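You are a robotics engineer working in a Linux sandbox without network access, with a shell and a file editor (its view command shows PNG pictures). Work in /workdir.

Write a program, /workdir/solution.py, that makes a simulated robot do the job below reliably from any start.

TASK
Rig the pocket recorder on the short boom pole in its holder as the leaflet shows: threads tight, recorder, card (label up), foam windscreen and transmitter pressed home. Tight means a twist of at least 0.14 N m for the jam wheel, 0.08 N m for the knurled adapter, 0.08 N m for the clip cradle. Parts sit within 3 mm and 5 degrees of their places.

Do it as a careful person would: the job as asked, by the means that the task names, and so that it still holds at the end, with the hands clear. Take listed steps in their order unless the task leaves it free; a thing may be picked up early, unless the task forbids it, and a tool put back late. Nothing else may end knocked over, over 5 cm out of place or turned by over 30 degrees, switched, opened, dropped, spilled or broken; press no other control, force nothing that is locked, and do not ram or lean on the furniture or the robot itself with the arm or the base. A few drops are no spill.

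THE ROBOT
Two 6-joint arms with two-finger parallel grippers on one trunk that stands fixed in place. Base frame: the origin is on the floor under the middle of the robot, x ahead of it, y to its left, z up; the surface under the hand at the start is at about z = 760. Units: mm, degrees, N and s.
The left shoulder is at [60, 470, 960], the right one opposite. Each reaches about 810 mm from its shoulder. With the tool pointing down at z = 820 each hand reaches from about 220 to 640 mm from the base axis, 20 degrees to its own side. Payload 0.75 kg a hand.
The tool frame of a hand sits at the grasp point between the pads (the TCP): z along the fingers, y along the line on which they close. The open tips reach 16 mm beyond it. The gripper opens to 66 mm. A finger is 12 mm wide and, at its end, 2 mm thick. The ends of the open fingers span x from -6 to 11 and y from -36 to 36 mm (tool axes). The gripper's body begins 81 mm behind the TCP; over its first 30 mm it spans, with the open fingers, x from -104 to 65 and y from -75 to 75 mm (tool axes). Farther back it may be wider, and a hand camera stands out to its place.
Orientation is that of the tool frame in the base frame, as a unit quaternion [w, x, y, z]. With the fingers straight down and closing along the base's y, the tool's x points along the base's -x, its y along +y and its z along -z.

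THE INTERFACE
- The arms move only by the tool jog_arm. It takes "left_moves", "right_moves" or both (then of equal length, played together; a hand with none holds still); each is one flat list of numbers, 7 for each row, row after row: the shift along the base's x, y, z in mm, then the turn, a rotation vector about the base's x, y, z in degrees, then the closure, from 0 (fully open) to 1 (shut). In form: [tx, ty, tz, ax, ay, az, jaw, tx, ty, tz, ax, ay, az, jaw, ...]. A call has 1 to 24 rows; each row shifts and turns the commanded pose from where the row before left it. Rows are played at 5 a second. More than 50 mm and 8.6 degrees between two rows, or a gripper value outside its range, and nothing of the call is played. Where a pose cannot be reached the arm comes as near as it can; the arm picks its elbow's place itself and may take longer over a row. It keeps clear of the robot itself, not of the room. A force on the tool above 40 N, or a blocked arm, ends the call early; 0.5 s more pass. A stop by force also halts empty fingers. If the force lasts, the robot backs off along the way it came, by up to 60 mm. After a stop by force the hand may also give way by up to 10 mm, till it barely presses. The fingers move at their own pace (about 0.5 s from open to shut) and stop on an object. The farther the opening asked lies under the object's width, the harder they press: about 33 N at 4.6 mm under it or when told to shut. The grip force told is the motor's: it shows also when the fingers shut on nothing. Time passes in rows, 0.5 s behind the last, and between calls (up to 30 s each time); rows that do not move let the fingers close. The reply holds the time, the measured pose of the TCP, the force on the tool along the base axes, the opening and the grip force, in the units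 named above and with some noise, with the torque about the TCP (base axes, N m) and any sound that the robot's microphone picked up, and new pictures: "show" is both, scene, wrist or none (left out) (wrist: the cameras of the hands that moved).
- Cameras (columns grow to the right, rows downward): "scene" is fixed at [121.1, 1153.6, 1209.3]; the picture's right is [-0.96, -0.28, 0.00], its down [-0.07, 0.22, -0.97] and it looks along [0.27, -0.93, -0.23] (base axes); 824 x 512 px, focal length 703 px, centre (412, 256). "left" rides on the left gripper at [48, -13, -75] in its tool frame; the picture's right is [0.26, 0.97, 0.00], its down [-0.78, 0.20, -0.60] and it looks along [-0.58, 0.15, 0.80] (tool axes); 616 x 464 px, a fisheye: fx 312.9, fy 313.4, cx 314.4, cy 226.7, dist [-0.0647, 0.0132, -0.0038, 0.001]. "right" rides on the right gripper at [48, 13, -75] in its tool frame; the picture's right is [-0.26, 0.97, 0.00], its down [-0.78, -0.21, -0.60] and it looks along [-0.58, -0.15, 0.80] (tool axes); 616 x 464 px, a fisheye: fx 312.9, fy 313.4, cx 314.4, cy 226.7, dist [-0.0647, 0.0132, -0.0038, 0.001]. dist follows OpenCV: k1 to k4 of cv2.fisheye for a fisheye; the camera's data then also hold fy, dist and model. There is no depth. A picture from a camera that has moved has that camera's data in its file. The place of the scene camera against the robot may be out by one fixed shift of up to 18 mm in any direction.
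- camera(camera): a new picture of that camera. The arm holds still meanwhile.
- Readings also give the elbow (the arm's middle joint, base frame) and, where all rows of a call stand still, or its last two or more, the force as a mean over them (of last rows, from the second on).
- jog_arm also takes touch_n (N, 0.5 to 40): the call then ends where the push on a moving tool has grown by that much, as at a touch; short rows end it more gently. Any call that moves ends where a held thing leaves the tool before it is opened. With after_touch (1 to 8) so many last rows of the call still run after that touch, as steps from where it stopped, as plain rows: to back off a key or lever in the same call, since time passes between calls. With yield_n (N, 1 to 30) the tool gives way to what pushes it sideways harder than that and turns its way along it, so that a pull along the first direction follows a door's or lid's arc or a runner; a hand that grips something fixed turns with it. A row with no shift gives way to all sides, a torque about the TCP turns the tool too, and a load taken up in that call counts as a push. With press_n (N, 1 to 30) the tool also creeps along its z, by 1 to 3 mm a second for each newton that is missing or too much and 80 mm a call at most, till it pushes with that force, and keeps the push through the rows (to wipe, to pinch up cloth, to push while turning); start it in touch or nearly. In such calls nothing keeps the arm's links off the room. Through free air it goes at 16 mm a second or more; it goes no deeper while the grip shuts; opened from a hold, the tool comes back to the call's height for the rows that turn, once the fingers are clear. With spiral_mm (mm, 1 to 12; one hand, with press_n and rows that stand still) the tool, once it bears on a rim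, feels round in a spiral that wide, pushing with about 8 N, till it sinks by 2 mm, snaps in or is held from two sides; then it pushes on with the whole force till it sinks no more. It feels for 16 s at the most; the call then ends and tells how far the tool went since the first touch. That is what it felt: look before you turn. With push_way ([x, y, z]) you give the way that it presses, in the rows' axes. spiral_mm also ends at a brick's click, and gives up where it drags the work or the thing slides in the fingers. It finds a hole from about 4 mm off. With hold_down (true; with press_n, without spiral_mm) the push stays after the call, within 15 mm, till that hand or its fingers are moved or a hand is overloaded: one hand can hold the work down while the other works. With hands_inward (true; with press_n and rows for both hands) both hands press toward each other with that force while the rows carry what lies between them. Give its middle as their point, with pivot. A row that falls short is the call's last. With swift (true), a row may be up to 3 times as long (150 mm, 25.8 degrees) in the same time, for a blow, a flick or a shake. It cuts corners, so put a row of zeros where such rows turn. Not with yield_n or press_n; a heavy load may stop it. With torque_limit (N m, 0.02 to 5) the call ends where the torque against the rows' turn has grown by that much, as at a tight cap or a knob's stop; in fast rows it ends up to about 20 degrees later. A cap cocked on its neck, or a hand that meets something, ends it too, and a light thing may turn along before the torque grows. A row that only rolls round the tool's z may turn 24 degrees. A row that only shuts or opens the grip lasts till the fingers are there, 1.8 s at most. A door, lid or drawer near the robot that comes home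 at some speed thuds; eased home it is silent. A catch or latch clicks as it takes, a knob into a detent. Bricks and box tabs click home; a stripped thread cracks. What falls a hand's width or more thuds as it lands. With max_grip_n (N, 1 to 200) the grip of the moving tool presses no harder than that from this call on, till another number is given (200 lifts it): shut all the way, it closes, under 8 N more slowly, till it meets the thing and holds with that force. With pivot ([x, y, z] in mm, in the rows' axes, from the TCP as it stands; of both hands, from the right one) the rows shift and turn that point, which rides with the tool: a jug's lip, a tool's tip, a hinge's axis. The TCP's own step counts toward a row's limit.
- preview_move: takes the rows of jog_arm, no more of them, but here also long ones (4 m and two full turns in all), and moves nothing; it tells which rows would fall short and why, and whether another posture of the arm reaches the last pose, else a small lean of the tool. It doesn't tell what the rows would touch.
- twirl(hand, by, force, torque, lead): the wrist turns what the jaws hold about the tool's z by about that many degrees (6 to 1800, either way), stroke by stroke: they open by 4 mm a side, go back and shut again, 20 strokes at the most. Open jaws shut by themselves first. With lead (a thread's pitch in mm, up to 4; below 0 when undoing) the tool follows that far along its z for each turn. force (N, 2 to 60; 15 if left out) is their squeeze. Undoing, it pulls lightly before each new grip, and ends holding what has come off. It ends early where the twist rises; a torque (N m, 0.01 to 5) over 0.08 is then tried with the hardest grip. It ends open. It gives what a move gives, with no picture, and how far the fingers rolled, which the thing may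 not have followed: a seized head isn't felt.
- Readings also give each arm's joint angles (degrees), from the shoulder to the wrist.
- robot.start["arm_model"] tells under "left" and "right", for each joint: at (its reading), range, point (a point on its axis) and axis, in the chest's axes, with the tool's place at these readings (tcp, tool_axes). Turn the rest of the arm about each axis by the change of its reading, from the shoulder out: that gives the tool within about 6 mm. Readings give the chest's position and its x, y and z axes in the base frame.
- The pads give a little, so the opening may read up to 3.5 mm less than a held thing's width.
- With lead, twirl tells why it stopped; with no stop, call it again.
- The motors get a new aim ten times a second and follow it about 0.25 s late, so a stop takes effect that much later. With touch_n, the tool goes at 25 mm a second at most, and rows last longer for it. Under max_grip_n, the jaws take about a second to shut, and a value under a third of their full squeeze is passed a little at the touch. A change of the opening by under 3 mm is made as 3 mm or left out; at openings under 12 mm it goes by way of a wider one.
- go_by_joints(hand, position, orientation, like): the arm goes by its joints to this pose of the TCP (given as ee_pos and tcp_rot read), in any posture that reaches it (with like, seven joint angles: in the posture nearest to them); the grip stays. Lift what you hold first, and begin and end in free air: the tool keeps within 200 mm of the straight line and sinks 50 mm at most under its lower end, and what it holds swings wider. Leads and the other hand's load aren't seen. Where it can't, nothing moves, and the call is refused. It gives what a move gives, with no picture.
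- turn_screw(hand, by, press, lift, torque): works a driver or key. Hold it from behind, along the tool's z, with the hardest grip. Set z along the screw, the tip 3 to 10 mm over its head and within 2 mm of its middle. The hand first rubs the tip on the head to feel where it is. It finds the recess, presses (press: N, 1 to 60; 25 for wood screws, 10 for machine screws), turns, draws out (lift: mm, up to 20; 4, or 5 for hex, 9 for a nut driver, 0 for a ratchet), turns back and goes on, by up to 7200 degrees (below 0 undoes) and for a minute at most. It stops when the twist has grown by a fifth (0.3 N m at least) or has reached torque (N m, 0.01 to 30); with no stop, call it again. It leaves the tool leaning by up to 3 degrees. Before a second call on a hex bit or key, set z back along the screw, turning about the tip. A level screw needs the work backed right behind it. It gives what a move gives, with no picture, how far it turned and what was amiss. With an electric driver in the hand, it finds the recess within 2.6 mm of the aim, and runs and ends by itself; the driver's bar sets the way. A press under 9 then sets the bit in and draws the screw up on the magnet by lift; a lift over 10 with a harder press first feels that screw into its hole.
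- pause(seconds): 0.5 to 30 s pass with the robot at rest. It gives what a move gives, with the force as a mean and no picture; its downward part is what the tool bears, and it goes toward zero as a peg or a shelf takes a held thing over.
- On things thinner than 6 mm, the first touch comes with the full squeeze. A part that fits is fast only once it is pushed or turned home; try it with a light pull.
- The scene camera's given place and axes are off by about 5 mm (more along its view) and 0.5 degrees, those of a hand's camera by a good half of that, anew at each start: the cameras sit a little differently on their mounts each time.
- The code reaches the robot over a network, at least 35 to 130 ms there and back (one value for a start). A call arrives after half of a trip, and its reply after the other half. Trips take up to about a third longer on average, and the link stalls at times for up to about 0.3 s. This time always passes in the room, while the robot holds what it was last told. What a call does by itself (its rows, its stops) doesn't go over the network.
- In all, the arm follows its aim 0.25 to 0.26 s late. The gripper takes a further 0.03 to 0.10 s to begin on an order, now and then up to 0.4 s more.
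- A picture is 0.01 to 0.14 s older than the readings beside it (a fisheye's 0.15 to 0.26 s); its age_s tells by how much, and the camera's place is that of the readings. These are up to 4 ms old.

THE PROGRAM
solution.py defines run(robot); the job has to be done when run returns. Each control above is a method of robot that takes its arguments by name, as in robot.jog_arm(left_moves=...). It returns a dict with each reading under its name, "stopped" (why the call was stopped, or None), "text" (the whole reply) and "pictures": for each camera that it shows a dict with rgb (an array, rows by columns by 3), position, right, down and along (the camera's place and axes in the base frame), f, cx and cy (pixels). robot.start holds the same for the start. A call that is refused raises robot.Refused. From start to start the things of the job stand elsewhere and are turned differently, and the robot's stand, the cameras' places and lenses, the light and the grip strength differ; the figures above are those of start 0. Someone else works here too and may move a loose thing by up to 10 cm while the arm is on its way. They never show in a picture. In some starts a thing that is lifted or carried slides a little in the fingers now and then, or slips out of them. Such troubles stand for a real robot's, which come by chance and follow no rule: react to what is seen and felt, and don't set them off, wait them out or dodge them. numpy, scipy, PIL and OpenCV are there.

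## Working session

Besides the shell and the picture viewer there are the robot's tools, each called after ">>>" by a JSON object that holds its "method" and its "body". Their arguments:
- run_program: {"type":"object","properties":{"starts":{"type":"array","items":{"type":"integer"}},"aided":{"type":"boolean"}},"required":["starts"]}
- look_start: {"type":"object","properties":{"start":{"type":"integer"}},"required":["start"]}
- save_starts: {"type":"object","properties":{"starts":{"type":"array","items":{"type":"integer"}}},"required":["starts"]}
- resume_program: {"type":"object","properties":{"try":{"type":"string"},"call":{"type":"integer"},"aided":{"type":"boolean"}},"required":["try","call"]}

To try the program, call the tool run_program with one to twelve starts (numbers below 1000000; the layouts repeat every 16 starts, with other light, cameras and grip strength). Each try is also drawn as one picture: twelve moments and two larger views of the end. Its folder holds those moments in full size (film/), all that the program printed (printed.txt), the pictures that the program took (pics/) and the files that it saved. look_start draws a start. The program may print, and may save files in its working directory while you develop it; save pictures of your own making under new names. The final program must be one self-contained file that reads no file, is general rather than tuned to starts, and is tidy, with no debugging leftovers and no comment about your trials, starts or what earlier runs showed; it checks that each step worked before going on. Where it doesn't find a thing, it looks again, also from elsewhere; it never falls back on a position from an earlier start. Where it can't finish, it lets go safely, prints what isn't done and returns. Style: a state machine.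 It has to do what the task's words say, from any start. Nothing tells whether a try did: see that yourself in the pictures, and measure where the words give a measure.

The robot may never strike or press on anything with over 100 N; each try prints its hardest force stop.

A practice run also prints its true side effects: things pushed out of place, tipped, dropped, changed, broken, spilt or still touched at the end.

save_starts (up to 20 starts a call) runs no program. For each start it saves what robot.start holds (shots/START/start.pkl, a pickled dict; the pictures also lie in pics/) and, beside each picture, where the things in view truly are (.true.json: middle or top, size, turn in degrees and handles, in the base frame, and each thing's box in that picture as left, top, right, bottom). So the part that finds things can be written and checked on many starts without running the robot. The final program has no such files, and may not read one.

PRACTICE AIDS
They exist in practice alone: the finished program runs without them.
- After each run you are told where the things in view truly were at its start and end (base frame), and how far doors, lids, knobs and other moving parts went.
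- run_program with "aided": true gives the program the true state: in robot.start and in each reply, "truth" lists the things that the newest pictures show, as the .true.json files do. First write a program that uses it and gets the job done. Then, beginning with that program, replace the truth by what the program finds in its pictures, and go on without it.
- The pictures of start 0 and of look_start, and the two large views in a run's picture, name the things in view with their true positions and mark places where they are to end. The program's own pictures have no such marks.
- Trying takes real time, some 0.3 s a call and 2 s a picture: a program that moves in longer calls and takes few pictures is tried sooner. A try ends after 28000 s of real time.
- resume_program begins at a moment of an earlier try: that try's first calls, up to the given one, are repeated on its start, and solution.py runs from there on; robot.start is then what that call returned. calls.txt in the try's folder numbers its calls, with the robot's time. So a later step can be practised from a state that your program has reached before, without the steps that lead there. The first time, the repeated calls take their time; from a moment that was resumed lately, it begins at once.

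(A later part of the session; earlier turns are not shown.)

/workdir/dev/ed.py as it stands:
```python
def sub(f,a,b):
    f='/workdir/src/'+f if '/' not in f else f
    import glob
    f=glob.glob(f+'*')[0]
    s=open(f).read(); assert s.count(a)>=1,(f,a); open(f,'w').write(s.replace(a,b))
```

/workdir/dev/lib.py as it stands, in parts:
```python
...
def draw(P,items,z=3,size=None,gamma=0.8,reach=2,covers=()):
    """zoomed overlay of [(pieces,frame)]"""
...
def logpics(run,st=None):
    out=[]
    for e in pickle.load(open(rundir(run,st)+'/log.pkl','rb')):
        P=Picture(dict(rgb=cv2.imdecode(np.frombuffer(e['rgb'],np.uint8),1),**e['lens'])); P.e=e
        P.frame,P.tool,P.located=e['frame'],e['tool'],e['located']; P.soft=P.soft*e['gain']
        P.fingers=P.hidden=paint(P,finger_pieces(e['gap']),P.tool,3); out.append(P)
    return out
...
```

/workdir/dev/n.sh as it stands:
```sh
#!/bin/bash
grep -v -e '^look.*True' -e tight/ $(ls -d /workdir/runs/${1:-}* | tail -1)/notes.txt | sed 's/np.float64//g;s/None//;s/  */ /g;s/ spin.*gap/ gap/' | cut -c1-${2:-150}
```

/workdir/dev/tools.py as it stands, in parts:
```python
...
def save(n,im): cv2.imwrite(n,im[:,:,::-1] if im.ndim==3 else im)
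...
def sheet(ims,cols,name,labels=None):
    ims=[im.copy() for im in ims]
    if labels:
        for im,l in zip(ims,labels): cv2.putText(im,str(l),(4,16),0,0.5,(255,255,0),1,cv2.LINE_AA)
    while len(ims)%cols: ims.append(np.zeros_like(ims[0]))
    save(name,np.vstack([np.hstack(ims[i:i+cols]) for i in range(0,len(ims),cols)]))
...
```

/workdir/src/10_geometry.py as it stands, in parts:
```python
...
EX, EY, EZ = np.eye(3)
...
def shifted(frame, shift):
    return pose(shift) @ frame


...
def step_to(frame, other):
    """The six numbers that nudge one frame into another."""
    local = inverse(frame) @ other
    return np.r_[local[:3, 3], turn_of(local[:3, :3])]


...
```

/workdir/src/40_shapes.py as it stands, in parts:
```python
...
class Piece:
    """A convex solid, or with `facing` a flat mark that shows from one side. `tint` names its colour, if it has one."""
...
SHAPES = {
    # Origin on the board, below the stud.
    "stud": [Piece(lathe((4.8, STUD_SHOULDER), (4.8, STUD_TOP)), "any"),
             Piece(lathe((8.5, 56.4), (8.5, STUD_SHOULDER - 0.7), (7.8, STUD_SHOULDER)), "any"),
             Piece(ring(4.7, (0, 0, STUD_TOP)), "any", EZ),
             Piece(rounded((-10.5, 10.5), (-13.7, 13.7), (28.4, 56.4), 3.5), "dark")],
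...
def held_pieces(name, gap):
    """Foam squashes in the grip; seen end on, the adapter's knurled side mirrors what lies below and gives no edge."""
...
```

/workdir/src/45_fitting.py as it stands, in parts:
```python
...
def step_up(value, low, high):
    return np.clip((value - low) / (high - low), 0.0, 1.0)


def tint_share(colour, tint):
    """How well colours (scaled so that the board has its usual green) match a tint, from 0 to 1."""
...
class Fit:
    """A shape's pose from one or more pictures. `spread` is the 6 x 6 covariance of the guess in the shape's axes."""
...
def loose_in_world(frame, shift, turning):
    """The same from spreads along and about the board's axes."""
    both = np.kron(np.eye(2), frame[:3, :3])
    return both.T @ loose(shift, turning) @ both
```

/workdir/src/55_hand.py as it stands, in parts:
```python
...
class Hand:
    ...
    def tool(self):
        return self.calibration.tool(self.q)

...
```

```bash
cd /workdir/dev; ls ../runs; ./n.sh 031 170 | sed -n '/set in the card/,$p' | head -90
```

```text
002_start0
003_start10
004_start10
005_start10
006_start10
006_start26
006_start3
006_start8
007_start0
007_start8
008_start10
009_start10
010_start10
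011_start10
012_start10
013_start10
014_start10
015_start10
016_start10
017_start10
018_start10
019_start10
020_start10
021_start10
022_start10
023_start10
024_start10
025_start10
026_start10
027_start10
028_start10
029_start10
030_start10
031_start10
032_start13
CHECKPOINT 687 set in the card t=1059
find card 35.0 (array([ -76.8, -282. , 2.8]), 89, 3, 0.57)
front 0.6386554621848739
plan card right grip [ 0. 0. -1.] [-1. 0. -0.] direct 
refit card [ 0.2 -0.7 0. -1.6 0.1 1.6] 0.79 1.0
take card [ 0.1 -0.8 0.4 -0.3 -0.2 0. ] [1.4 2. 2.8]
inspect card [ 0.3 0.2 -0. 0.2 -0.1 -0.1] 0.65 0.4 [0.4 0.2 0.9 0.4 1.2 0.7] 1.0
inspect card [-0.2 0.1 -0.1 0. -0.5 -0. ] 0.66 0.41 [0.4 0.2 0.9 0.3 1.1 0.7] 1.0
inspect card [-0.2 -0. -0. -0.1 -0.3 0. ] 0.66 0.42 [0.4 0.2 0.9 0.3 1.1 0.7] 1.0
sight [-0. 0.3 1. 0. -0. 0. ] 0.57 0.25
inspect card [-3.1 1. -0.9 1.9 5.1 -0.2] 0.77 0.48 [1.2 0.3 2.5 0.5 2.3 0.9] 1.0
sight [ 0. 0. -0.6 -0. 0. -0. ] 0.0 0.0
near 722 [ 0.2 0.1 28. 1.3 4.4 -0. ] F [ 0.4 -0.2 -0.4] 1.0
enter 0 0 723 [ 0.3 0.1 28. 1.3 4.4 -0. ] F [-0.3 0.6 0.2] 1.0
enter 0 0 724 [ 0.3 0.2 28. 1.3 4.4 -0.1] F [0.4 0.3 0.1] 1.0
enter 0 0 725 [ 0.4 0.2 27.9 1.3 4.4 -0.1] F [-0.4 -0.1 0.6] 1.0
enter 0 0 726 [ 0.4 0.2 27.9 1.3 4.4 -0.1] F [ 0.2 -2.5 1. ] 1.0
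enter 1.5 0 727 [ 1.4 -0.1 27. 1.3 4.1 -0.1] F [-0.7 -1.7 0.8] 1.0
enter 3 0 728 [ 3.3 -0. 24. 1.2 3.9 -0. ] F [ 0.2 1.6 -0.2] 1.0
enter 3 1 729 [ 1.3 -0.2 23.2 1.3 4.5 -0.5] F [-4.1 -0.5 2.1] 1.0
enter 4 2 730 [ 3.7 -0.2 20.2 1.3 4.3 -0. ] F [-1.8 -0.2 0.4] 1.0
inspect card [-0.9 0.5 -0.6 1.3 2.4 -0.1] 0.73 0.51 [1.3 0.3 2.4 0.5 2. 0.7] 1.0
 TRUE recorder card [401.0, -189.0, 919.0] 89.0 90
CHECKPOINT 733 press the card home t=1126
press 1 734 [ 2.8 -0.1 16.3 0.2 -0.3 -0.2] F [-4.2 -6. 4.5] 1.0
press 1 735 [ 2.2 -0.1 12.5 0. -0.1 -0.1] F [-5.1 -5.2 3.9] 1.0
press 1 736 [ 1.1 0.1 9.4 0. 0.1 -0.2] F [-4.7 -4.6 3.8] 1.0
press 1 737 [ 2.5 -0. 6.6 0.1 -0.3 -0.1] F [-7.4 -6.5 4.5] 1.0
press 1 738 [ 4.4 -0.1 2.1 0.4 -0.6 0.1] F [-5.2 -5.8 4.4] 1.0
press 1 739 [ 6.3 0.1 -3. 0.2 -1. -0.1] F [-3.3 -3.8 0.3] 1.0
press 1 740 [ 7.6 -0.3 -7.8 0. -1. 0.1] F [-4.9 -6.3 1.8] 1.0
press 1 741 [ 8.8 -0.3 -13. 0.4 -1.5 0.2] F [-3.5 -8.5 4.9] 1.0
press 1 742 [ 9.6 -0.3 -18.6 0. -1.8 -0. ] F [-3.6 -6.1 -1.4] 1.0
press 1 743 [ 9.3 0.2 -23.2 0.2 -1.3 0.2] F [-3. -9.1 4.1] 1.0
press 1 744 [ 8.7 -0.1 -26.7 0.2 -1.3 -0.1] F [-3.5 -7.3 4.4] 1.0
press 1 745 [ 8.1 -0.3 -28.8 0.4 -1.1 0.1] F [-6.2 -8.7 5.8] 1.0
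press 1 746 [ 8. -0.5 -29.2 0.3 -1.2 0.1] F [-11.2 -8.6 2.5] 1.0
press 2.2 747 [ 8. -0.4 -29.3 0.1 -1.2 0.4] F [-13.4 -12.3 3.8] 1.0
press 3.4 748 [ 7.9 -0.5 -29.5 0.1 -1.2 0.3] F [-14.1 -9.7 2.8] 1.0
press 4.6 749 [ 9. -0.3 -33.8 0.2 -1.3 0.1] F [-7. -7.7 3.7] 1.0
press 4.6 750 [ 9.3 -0.4 -35.4 0.3 -1.5 0.2] F [-15.4 -12.5 7.3] 1.0
press 4.6 751 [ 9.2 -0.5 -35.7 0.2 -1.5 0.3] F [-15.3 -10.9 2.9] 1.0
press 5.8 752 [ 9.2 -0.6 -35.9 0.1 -1.5 0.4] F [-16. -11. 3.] 1.0
press 7 753 [ 9.1 -0.2 -36.5 0.1 -1.5 0.2] F [-19.6 -12.7 6. ] 1.0
press 8.2 754 [ 9. -0. -36.8 0.2 -1.5 0.2] F [-22.2 -16. 8.4] 1.0
press 9.4 755 [ 8.9 -0.2 -38.3 -0.1 -1.6 0.2] F [-19.6 -13.9 3.3] 1.0
press 9.4 756 [ 8.8 0.1 -38.4 0.2 -1.6 -0.1] F [-21. -13.6 9. ] 1.0
press 10.6 757 [ 8.7 0.6 -39.7 0.1 -1.7 0.3] F [-21.2 -13.2 5.9] 1.0
press 10.6 758 [ 8.6 0.5 -41.2 0.2 -1.5 -0.1] F [-22.1 -11.8 8.5] 1.0
press 10.6 759 [ 8.5 0.5 -41.4 0.2 -1.5 -0. ] F [-19.4 -10. 6.3] 1.0
press 11.8 760 [ 8.3 1.1 -42.5 0.3 -1.5 0.2] F [-21.4 -12.9 8. ] 1.0
press 11.8 761 [ 8.4 1.1 -43.8 0.3 -1.5 -0. ] F [-22.2 -12.6 8.1] 1.0
press 11.8 762 [ 8.2 1.7 -46.1 0.6 -1.2 0.1] F [-20.7 -11.2 9.2] 1.0
press 11.8 763 [ 7.8 1.3 -48. 0.5 -0.9 0. ] F [-20.3 -11.3 8.5] 1.0
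press 11.8 764 [ 7.9 1.7 -50.6 0.4 -1.2 -0. ] F [-20.7 -12.2 8.5] 1.0
press 11.8 765 [ 8.1 2.1 -51.9 0.4 -1.3 0. ] F [-20.4 -11.7 7.1] 1.0
press 11.8 766 [ 7.9 2.7 -54.7 0.7 -1.3 0. ] F [-21.2 -10.8 10.5] 1.0
press 11.8 767 [ 7.8 2.8 -56.2 0.6 -1.3 -0.4] F [-21.9 -12. 9.1] 1.0
press 11.8 768 [ 7.7 3.4 -58.3 0.7 -1.5 -0.2] F [-22.2 -12.8 9.5] 1.0
press 11.8 769 [ 7.7 3.5 -61. 0.6 -1.3 -0.2] F [-19.4 -11.1 9.5] 1.0
press 11.8 770 [ 7.6 4.1 -63. 0.8 -1.3 -0.3] F [-20.9 -11.3 9. ] 1.0
press 11.8 771 [ 7.7 4.8 -68.2 0.5 -1.5 -0.4] F [-20.4 -12.1 9.4] 1.4
press 11.8 772 [ 7.3 5.1 -72.7 0.6 -1.2 -0.3] F [-20. -10.3 9. ] 1.8
press 11.8 773 [ 7.2 5.3 -78.8 0.9 -1. -0.3] F [-17.2 -8.8 7.3] 2.1
press 11.8 774 [ 7.1 5.8 -84.7 0.5 -1.1 -0.6] F [-17.2 -8.4 6.9] 2.4
press 11.8 775 [ 7.1 5.8 -88.6 0.5 -1.3 -0.8] F [-17.9 -9.4 8.4] 2.4
press 11.8 776 [ 6.9 5.8 -95.1 0.9 -0.9 -0.7] F [-17.3 -7.3 7.9] 2.8
press 11.8 777 [ 7. 5.4 -101.8 1. -1.1 -0.9] F [-15.8 -8.4 7.9] 3.1
press 11.8 778 [ 7. 4.5 -107.7 0.7 -0.9 -0.9] F [-14.6 -8.2 6.8] 3.5
TROUBLE 781 press the card home no free way
 TRUE recorder card [412.0, -183.0, 892.0] 62.0 95
CHECKPOINT 786 press the card home t=1199
look 91 call 789 right False [-0. -0.1 -0.1 -0. 0. 0. ]
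refit card [ 0. 0. 0. -0. -0. 0.] 0.0 0.0
TROUBLE 789 press the card home the card is no longer where it was
 TRUE recorder card [409.0, -187.0, 893.0] 70.0 98
CHECKPOINT 794 press the card home t=1207
look 92 call 797 right False [ 0.1 0.1 -0.1 -0. -0. 0. ]
refit card [ 0. 0. 0. -0. -0. 0.] 0.0 0.0
TROUBLE 797 press the card home the card is no longer where it was
 TRUE recorder card [408.0, -185.0, 891.0] 70.0 98
CHECKPOINT 802 press the card home t=1215
look 93 call 805 right False [0.1 0.1 0.1 0. 0. 0. ]
refit card [ 0. 0. 0. -0. -0. 0.] 0.0 0.0
TROUBLE 805 press the card home the card is no longer where it was
Traceback (most recent call last):
 File "solution.py", line 2240, in run
 experiment(Counted(robot))
 ~~~~~~~~~~^^^^^^^^^^^^^^^^
 File "solution.py", line 2219, in experiment
```

```bash
cd /workdir/dev; ./n.sh 025 170 | tail -45; echo ------; ./n.sh 026 170 | tail -40; echo -----; ./n.sh 027 170 | tail -40
```

```text
inspect card [ 0. 0.1 -0. 0.1 -0.2 -0. ] 0.63 0.42 [0.4 0.2 0.9 0.3 1.2 0.7] 1.0
sight [ 0. 0.2 0.3 -0. -0. 0. ] 0.86 0.61
far 607 [ 1.2 0.3 13. 0. -0.3 0.1] F [ 1.9 3.1 -4.8] 1.0
inspect card [ 0. 0. 0.1 0.1 -0.2 0.1] 0.63 0.42 [0.4 0.2 0.9 0.4 1.1 0.7] 1.0
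sight [-0. -0.1 0. -0. -0. -0. ] 0.9 0.46
near False 615 [-1. -0.2 4.9 -0. 0.6 0. ] F [-1. 1.5 -1.8] 1.0
near False 621 [-1.3 -0.6 4.9 -0.2 0.7 -0. ] F [ 0.6 0.6 -0.7] 1.0
plunged 622 [-0.6 -0.1 -0.6 -0. 1. -0.2] F [-2.7 -1.6 1. ] 1.0
push 623 [-0. -0.1 -4.6 -0. -0.2 0.1] F [-1.4 -3. 3.3] 1.0
push 624 [-0.6 0.2 -8.9 -0.1 -0.1 -0.1] F [-2.5 -0.2 -2.3] 1.0
push 625 [ -0.6 -0.1 -11. -0.2 -0.1 -0.3] F [-3. -2.1 2.7] 1.0
push 626 [ -0.7 0.3 -13.7 -0. 0. 0.1] F [-3.7 -3. 2.9] 1.0
push 627 [ -0.4 -0. -15.1 -0.1 0.1 0.1] F [-4.1 -2.6 3. ] 1.0
push 628 [ -0.6 0. -15.9 -0. 0.1 0.1] F [-5.8 -3.9 3.9] 1.0
push 629 [ -0.7 0.1 -16.9 -0.1 0.1 -0. ] F [-6.5 -3.8 3.3] 1.0
push 630 [ -0.7 0.1 -18.1 -0.1 0.2 0. ] F [-5.7 -3.7 3.6] 1.0
push 631 [ -0.7 -0. -19.5 -0.1 0.1 -0.1] F [-5.5 -3.9 3.1] 1.0
push 632 [ -0.7 0.2 -21.9 0. 0.1 -0.1] F [-4.8 -5.2 3.7] 1.0
 call 633 jog_arm ['heard: snap']
push 633 [ -0.8 0.1 -24.3 0.1 0.1 -0.1] F [-7.1 -4. 3.7] 1.0
 TRUE clip cradle [438.0, -147.0, 902.0] 180.0 0
 TRUE recorder card [421.0, -182.0, 919.0] 90.0 90
 TRUE recorder card [421.0, -182.0, 919.0] 90.0 90
refit card [-1.1 -0.3 0.6 0.2 0.4 2.4] 0.74 0.47
[ -1.7 -0.3 -23.7 0.3 0.5 2.3]
CHECKPOINT 640 card part way
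34.26274544359717
refit recorder [-0. -0.4 0.4 -0.1 -0.1 0.7] 0.8 0.89
[-1.5 -1.2 -4.6 0.3 -0.9 0. ] [-1.3 -0.5 1.3]
4 59.1 5.1 [-4.2 -2.3 0.4]
7 59.1 5.1 [-2.5 -1.9 0.4]
10 58.8 8.7 [-3.8 -2.6 -0.1]
14 58.4 13.7 [-2.8 -2.4 -0.6]
19 58.4 16.9 [-3.8 -2.8 -1.6]
200 58.1 28.0 [-3.3 -1.9 -0.7]
 TRUE clip cradle [438.0, -147.0, 902.0] 180.0 0
 TRUE pocket recorder [438.0, -158.0, 918.0] 180.0 0
 TRUE recorder card [421.0, -182.0, 919.0] 90.0 90
 TRUE clip cradle [438.0, -147.0, 902.0] 180.0 0
 TRUE pocket recorder [438.0, -158.0, 918.0] 180.0 0
 TRUE recorder card [421.0, -182.0, 919.0] 90.0 90
CHECKPOINT 660 card in
------
inspect foam [-0. -0.5 -0.2 -1.1 0.1 0. ] 0.37 0.87 [0.1 0.2 0.1 0.2 0.2 0.3] 57.0
 TRUE pocket recorder [438.0, -158.0, 918.0] -180.0 0
 TRUE foam windscreen [439.0, -261.0, 918.0] -180.0 94
push2 701 [-0.6 -2.1 18.6 0. 0.2 0.2] F [ 8.3 4.2 -2.7] 57.0
push2 702 [-0.4 -2.2 15. -0.2 -0.1 -0.2] F [-5.4 -7.3 -2.1] 57.0
push3 703 [-0.5 -1.8 12.3 -0.3 -0.3 -0.3] F [-5.3 -6.8 -3.6] 57.0
inspect foam [-0.5 2.9 -1.7 3.6 0.4 0.6] 0.47 0.87 [0.1 0.1 0.1 0.1 0.3 0.4] 57.0
 TRUE pocket recorder [438.0, -158.0, 918.0] 180.0 0
 TRUE foam windscreen [438.0, -248.0, 917.0] -180.0 95
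push3 707 [-1. 1.1 3.7 0.2 0.3 0.6] F [-3.2 -5.4 -1.7] 57.0
push4 708 [-0.6 0.9 0.7 -0.2 0.1 0.2] F [-6.1 -9.6 -0.5] 57.0
 call 709 jog_arm ['heard: snap']
push4 709 [-0.2 0.5 0.2 -0.3 -0.1 0. ] F [ -6.9 -11.6 -0.2] 57.0
inspect foam [-0.1 -0.3 -0. -0.8 0.1 0. ] 0.31 0.87 [0.1 0.4 0.3 0.4 0.3 0.3] 57.0
 TRUE pocket recorder [438.0, -158.0, 918.0] 180.0 0
 TRUE foam windscreen [438.0, -238.0, 918.0] 180.0 91
push5 713 [-0. 0.1 -0.5 -1.1 0.2 0. ] F [-1.6 -7.2 0.5] 57.0
push5 714 [ 0.1 0.1 -0.6 -1.1 0.3 0.1] F [-1.8 -7.8 0.4] 57.0
push6 715 [ 0.3 0. -0.6 -1. 0.3 0.2] F [ 1.7 -6.9 4.1] 57.0
inspect foam [-0. -0.2 0.2 -0.2 0.2 0.2] 0.31 0.87 [0.1 0.4 0.3 0.5 0.3 0.3] 57.0
 TRUE pocket recorder [438.0, -158.0, 918.0] -180.0 0
 TRUE foam windscreen [439.0, -238.0, 917.0] -180.0 91
push6 719 [ 0.3 -0.1 -0.3 -1.1 0.3 0.1] F [ -9.7 -13. -0.8] 57.0
push8 720 [ 0.5 -0.1 -0.4 -1.1 0.3 0.1] F [ 2.9 -7.3 4.1] 57.0
push8 721 [ 0.5 0.1 -0.5 -1.1 0.4 0.2] F [-1. -8.9 1. ] 57.0
inspect foam [-0. -0.3 0.1 -0.4 0.1 -0.1] 0.31 0.87 [0.1 0.4 0.3 0.4 0.3 0.3] 57.0
 TRUE pocket recorder [439.0, -158.0, 918.0] -180.0 0
 TRUE foam windscreen [439.0, -238.0, 918.0] -180.0 91
push10 725 [ 0.5 -0. -0.2 -1.2 0.5 0.5] F [ 5.3 -8.1 2.4] 57.0
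push12 726 [ 0.7 0.3 -0.6 -1.3 0.7 0.3] F [-10.2 -20.9 2.1] 57.0
push14 727 [ 0.8 0.2 -0.6 -1.3 0.7 0.4] F [ -3. -16.7 2.3] 57.0
inspect foam [ 0.2 -1.1 0.8 -1.2 0.1 -0.2] 0.33 0.87 [0.1 0.3 0.2 0.3 0.3 0.3] 57.0
 TRUE pocket recorder [439.0, -157.0, 918.0] -179.0 0
 TRUE foam windscreen [439.0, -237.0, 918.0] -179.0 91
inspect foam [ 0.1 -0.3 0.3 -0.3 -0. -0.1] 0.34 0.87 [0.1 0.2 0.2 0.2 0.3 0.3] 57.0
 TRUE pocket recorder [439.0, -157.0, 918.0] -180.0 0
 TRUE foam windscreen [439.0, -237.0, 918.0] -180.0 91
 TRUE pocket recorder [439.0, -157.0, 918.0] -180.0 0
 TRUE foam windscreen [439.0, -238.0, 918.0] -180.0 90
CHECKPOINT 739 foam on
-----
near False 770 [ 1.2 0.3 4.6 1.6 -0.3 0.5] F [-0.5 -0.7 -1.1] 18.9
 TRUE pocket recorder [439.0, -157.0, 918.0] -180.0 0
 TRUE plug-in transmitter [437.0, -72.0, 921.0] 180.0 92
near False 777 [ 1.2 -2.4 1.4 2.4 0.1 0.5] F [-0.7 -0.7 -2.1] 18.9
CHECKPOINT 777 tx before
plunged 778 [2.5 0.2 1. 3.3 0.4 0.2] F [-4.4 -2. -3.9] 18.9
push1 779 [ 3.6 -2.4 1.2 0.2 0.4 0.5] F [ 8.2 10.8 -0.4] 18.9
push1 780 [ 3.8 -2.8 1. 0.1 0.4 0.5] F [ 7.9 11.8 -0.9] 18.9
push1 781 [ 1.8 0.2 0.8 -0.1 0.3 0.1] F [ 5. 7.6 -0.3] 18.9
inspect transmitter [ 0.2 0.2 0. 0. -0.3 -0. ] 0.69 0.67 [0.2 0.4 0.1 0.8 0.2 0.5] 18.9
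 TRUE plug-in transmitter [438.0, -77.0, 922.0] -180.0 90
push1 785 [ 0.6 1.2 -0.7 0.1 0.3 -0.1] F [7.8 9.9 0.3] 18.9
push2 786 [ 0.7 1.1 -1.9 0.1 0.2 -0. ] F [ 9.1 11. 2.4] 18.9
push2 787 [ 0.7 1.3 -2.8 -0.1 0.5 -0. ] F [ 9.1 11.4 3. ] 18.9
inspect transmitter [ 0.1 -0. 0. -0.1 -0.1 -0.1] 0.65 0.67 [0.2 0.5 0.1 0.9 0.2 0.6] 18.9
 TRUE plug-in transmitter [438.0, -79.0, 922.0] -179.0 90
push3 791 [ 0.2 1.4 -6.2 0.1 0.2 0. ] F [ 8.7 11.6 2.2] 18.9
push3 792 [ 0.4 1.4 -7.2 -0.5 0.3 -0.3] F [11.2 13.3 1.3] 18.9
push4 793 [ 0.4 1.3 -7.6 -0.5 0.3 -0.4] F [ 6.3 10.6 4.1] 18.9
inspect transmitter [ 0. -0.6 -0.1 -0. 0.1 -0.1] 0.69 0.67 [0.2 0.4 0.1 0.9 0.3 0.5] 18.9
 TRUE plug-in transmitter [438.0, -84.0, 922.0] -179.0 90
push4 797 [ 0.5 0.6 -8.2 -0.4 0.3 -0.3] F [-6.3 -0.9 -3.3] 18.9
push5 798 [ 0.5 0.7 -8.7 -0.4 0.5 -0.1] F [-0.4 6.3 -4.6] 18.9
push6 799 [ 0.9 0.6 -9.2 -0.4 0.4 -0.1] F [ 1.4 9.9 -0.8] 18.9
inspect transmitter [ 0.1 -0.4 -0.3 0. 0. -0.2] 0.68 0.67 [0.2 0.4 0.1 0.9 0.3 0.5] 18.9
 TRUE plug-in transmitter [437.0, -86.0, 922.0] -179.0 90
push7 803 [ 0.9 0.3 -9.7 -0.6 0.3 0. ] F [-1. 6.6 -1.7] 18.9
 call 804 jog_arm ['heard: snap']
push8 804 [ 1.3 0.3 -13.9 -0.1 -0. 0.7] F [-4. 4.9 -5.6] 18.9
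inspect transmitter [-0.1 -0.1 0.1 -0.1 0.1 -0. ] 0.72 0.67 [0.2 0.4 0.1 0.9 0.3 0.5] 18.9
 TRUE plug-in transmitter [437.0, -90.0, 922.0] -180.0 90
pull 808 [ 0.8 0.4 -13.3 -0.4 -0. 0.7] F [-3.6 -5.2 -2.9] 18.9
inspect transmitter [ 0. -0.1 -0.1 -0.1 -0. -0.1] 0.69 0.67 [0.2 0.4 0.1 0.9 0.3 0.5] 18.9
 TRUE pocket recorder [439.0, -158.0, 918.0] -179.0 0
 TRUE plug-in transmitter [437.0, -90.0, 922.0] -180.0 90
 TRUE short boom pole [438.0, 8.0, 821.0] -180.0 0
 TRUE pocket recorder [439.0, -158.0, 918.0] -179.0 0
 TRUE plug-in transmitter [437.0, -90.0, 922.0] -179.0 90
 TRUE short boom pole [438.0, 8.0, 821.0] -180.0 0
CHECKPOINT 817 tx in
```

```bash
cd /workdir/dev; grep -n '^look' ../runs/031_start10/notes.txt | sed -n '84,93p'; cat > t20.py <<'E'
from lib import *
L=logpics(31)
ims=[]
for i in range(86,91):
    P=L[i]; print(i,P.e['call'],P.e['load'],P.e['seat'][:3,3])
    ims.append(draw(P,[(SHAPES['card'],P.tool@L[86].e['seat'])],size=400))
ims.append(cv2.resize(L[89].rgb,(400,400)))
save(sheet(ims,3),'a')
E
python t20.py; grep -n "def " tools.py
```

```text
254:look 83 call 693 right True [ 0.5 -1.5 -0.5  0.3 -0.  -0.1]
256:look 84 call 696 right True [-0.8 -1.2 -0.9  0.2 -0.1  0. ]
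259:look 85 call 699 right True [-0.  -1.1 -0.3  0.1 -0.   0.3]
262:look 86 call 708 right True [ 0.7  0.3  0.5  0.1 -0.2  0. ]
265:look 87 call 712 right True [ 1.2  0.4  0.5 -0.1  0.   0. ]
268:look 88 call 715 right True [ 0.1  0.3  0.5 -0.1 -0.1  0. ]
272:look 89 call 718 right True [ 0.2  0.2  0.  -0.1  0.1  0. ]
285:look 90 call 732 right True [ 0.4  0.4 -0.1 -0.1  0.1 -0.1]
338:look 91 call 789 right False [-0.  -0.1 -0.1 -0.   0.   0. ]
343:look 92 call 797 right False [ 0.1  0.1 -0.1 -0.  -0.   0. ]
86 708 card [ 4.02 -0.   39.26]
87 712 card [ 3.77  0.22 39.29]
88 715 card [ 3.98  0.31 39.42]
89 718 card [ 4.13  0.3  39.46]
90 732 card [ 7.26  1.33 40.46]
3:def load(png):
5:def ortho(c,x0,x1,y0,y1,z,res):
10:def save(n,im): cv2.imwrite(n,im[:,:,::-1] if im.ndim==3 else im)
11:def truth(i):
16:def start(i): return pickle.load(open(f'/workdir/shots/{i}/start.pkl','rb'))
17:def shots(run):
24:def sheet(ims,cols,name,labels=None):
30:def crop(c,w=130,h=110,z=2,cx=314,cy=227,rot=True,gamma=1):
35:def zoom(c,u0,v0,w,h,z,gamma=1.0,step=10):
47:def scatter(series,title='',size=360):Traceback (most recent call last):
  File "/workdir/dev/t20.py", line 8, in <module>
    save(sheet(ims,3),'a')
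         ~~~~~^^^^^^^
TypeError: sheet() missing 1 required positional argument: 'name'
```

```bash
cd /workdir/dev; sed -n 24,30p tools.py; sed -i "s|save(sheet(ims,3),'a')|sheet(ims,3,'/workdir/pics/a.png')|" t20.py; python t20.py >/dev/null
```

```text
def sheet(ims,cols,name,labels=None):
    ims=[im.copy() for im in ims]
    if labels:
        for im,l in zip(ims,labels): cv2.putText(im,str(l),(4,16),0,0.5,(255,255,0),1,cv2.LINE_AA)
    while len(ims)%cols: ims.append(np.zeros_like(ims[0]))
    save(name,np.vstack([np.hstack(ims[i:i+cols]) for i in range(0,len(ims),cols)]))
def crop(c,w=130,h=110,z=2,cx=314,cy=227,rot=True,gamma=1):
```

View /workdir/pics/a.png

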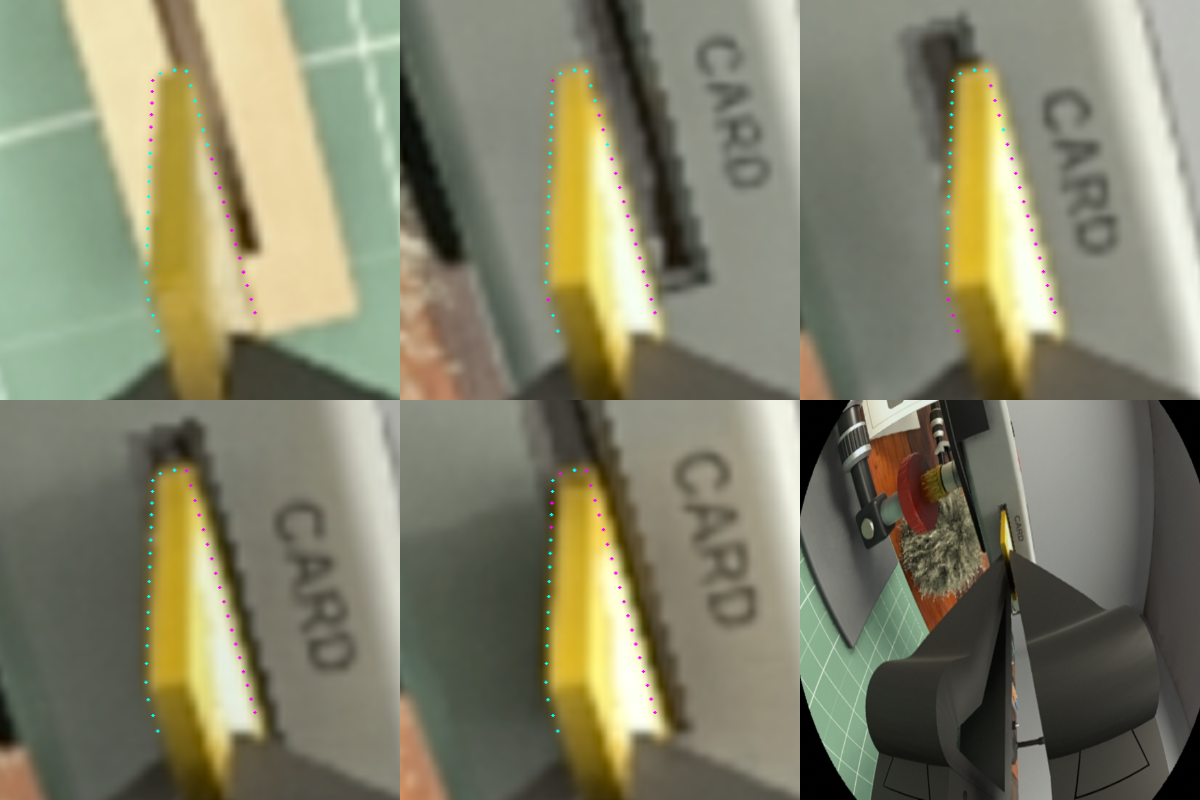

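```bash
cd /workdir/dev; cat > p1.py <<'E'
from ed import sub
sub('45','''    if tint == "blue":''','''    if tint == "glossy brass":
        return np.maximum(tint_share(colour, "brass"), step_up(np.minimum(red, green), 5.2, 5.4))
    if tint == "blue":''')
sub('40','''    """Foam squashes in the grip; seen end on, the adapter's knurled side mirrors what lies below and gives no edge."""''',
'''    """Seen from the hand, foam is squashed, the card's face glares and the adapter's knurled side gives no edge."""
    if name == "card":
        return [Piece(SHAPES[name][0].points, "glossy brass")]''')
E
python p1.py; cat > t20.py <<'E'
from lib import *
for run,name in ((31,'card'),(25,'card')):
  L=[P for P in logpics(run) if P.e['load']==name]
  seat=L[0].e['seat']
  for P in L:
    pieces=held_pieces(name,1.0); guess=P.tool@seat
    fit = Fit([P], pieces, guess, loose_in_world(seat, (1.0, 0.4, 1.0), (0.7, 2.0, 0.7)), (5, 3, 2, 2))
    wide = max((Fit([P], pieces, P.tool @ shifted(seat, shift), loose_in_world(seat, (3.0, 0.6, 3.0), (1.5, 6.0, 1.5)), (16, 10, 7, 5, 3, 2, 2)) for shift in 4.0 * np.array([0 * EX, EX, -EX, EZ, -EZ])), key=lambda fit: fit.quality)
    print(P.e['call'],step_to(guess,fit.frame),round(fit.quality,2),'|',step_to(guess,wide.frame),round(wide.quality,2))
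E
python t20.py
```

```text
708 [ 0.25  0.2  -0.01  0.12 -0.02 -0.1 ] 0.66 | [-0.65  0.4   2.9  -0.05 -0.67 -0.51] 0.68
712 [ 0.05  0.26 -0.13  0.1  -0.53 -0.22] 0.97 | [-0.18  0.29  0.43  0.15 -0.68 -0.53] 0.98
715 [-0.11  0.22 -0.16 -0.05 -0.74 -0.13] 0.96 | [-1.06  0.46  2.94 -0.26 -1.6  -0.45] 0.97
718 [-0.19  0.33 -0.18  0.27 -0.52 -0.09] 0.97 | [-1.01  0.56  2.74  0.05 -1.41 -0.21] 0.98
732 [-0.08  0.41 -0.19  0.5  -0.52 -0.05] 0.78 | [-0.84  0.65  2.49  0.43 -1.28 -0.22] 0.81
607 [ 0.03  0.12 -0.01  0.06 -0.3  -0.09] 0.89 | [-0.94  0.37  3.41 -0.2  -1.19 -0.28] 0.9
615 [ 0.05  0.2  -0.    0.29 -0.4   0.06] 0.88 | [-0.92  0.48  3.2   0.09 -1.2  -0.  ] 0.9
```

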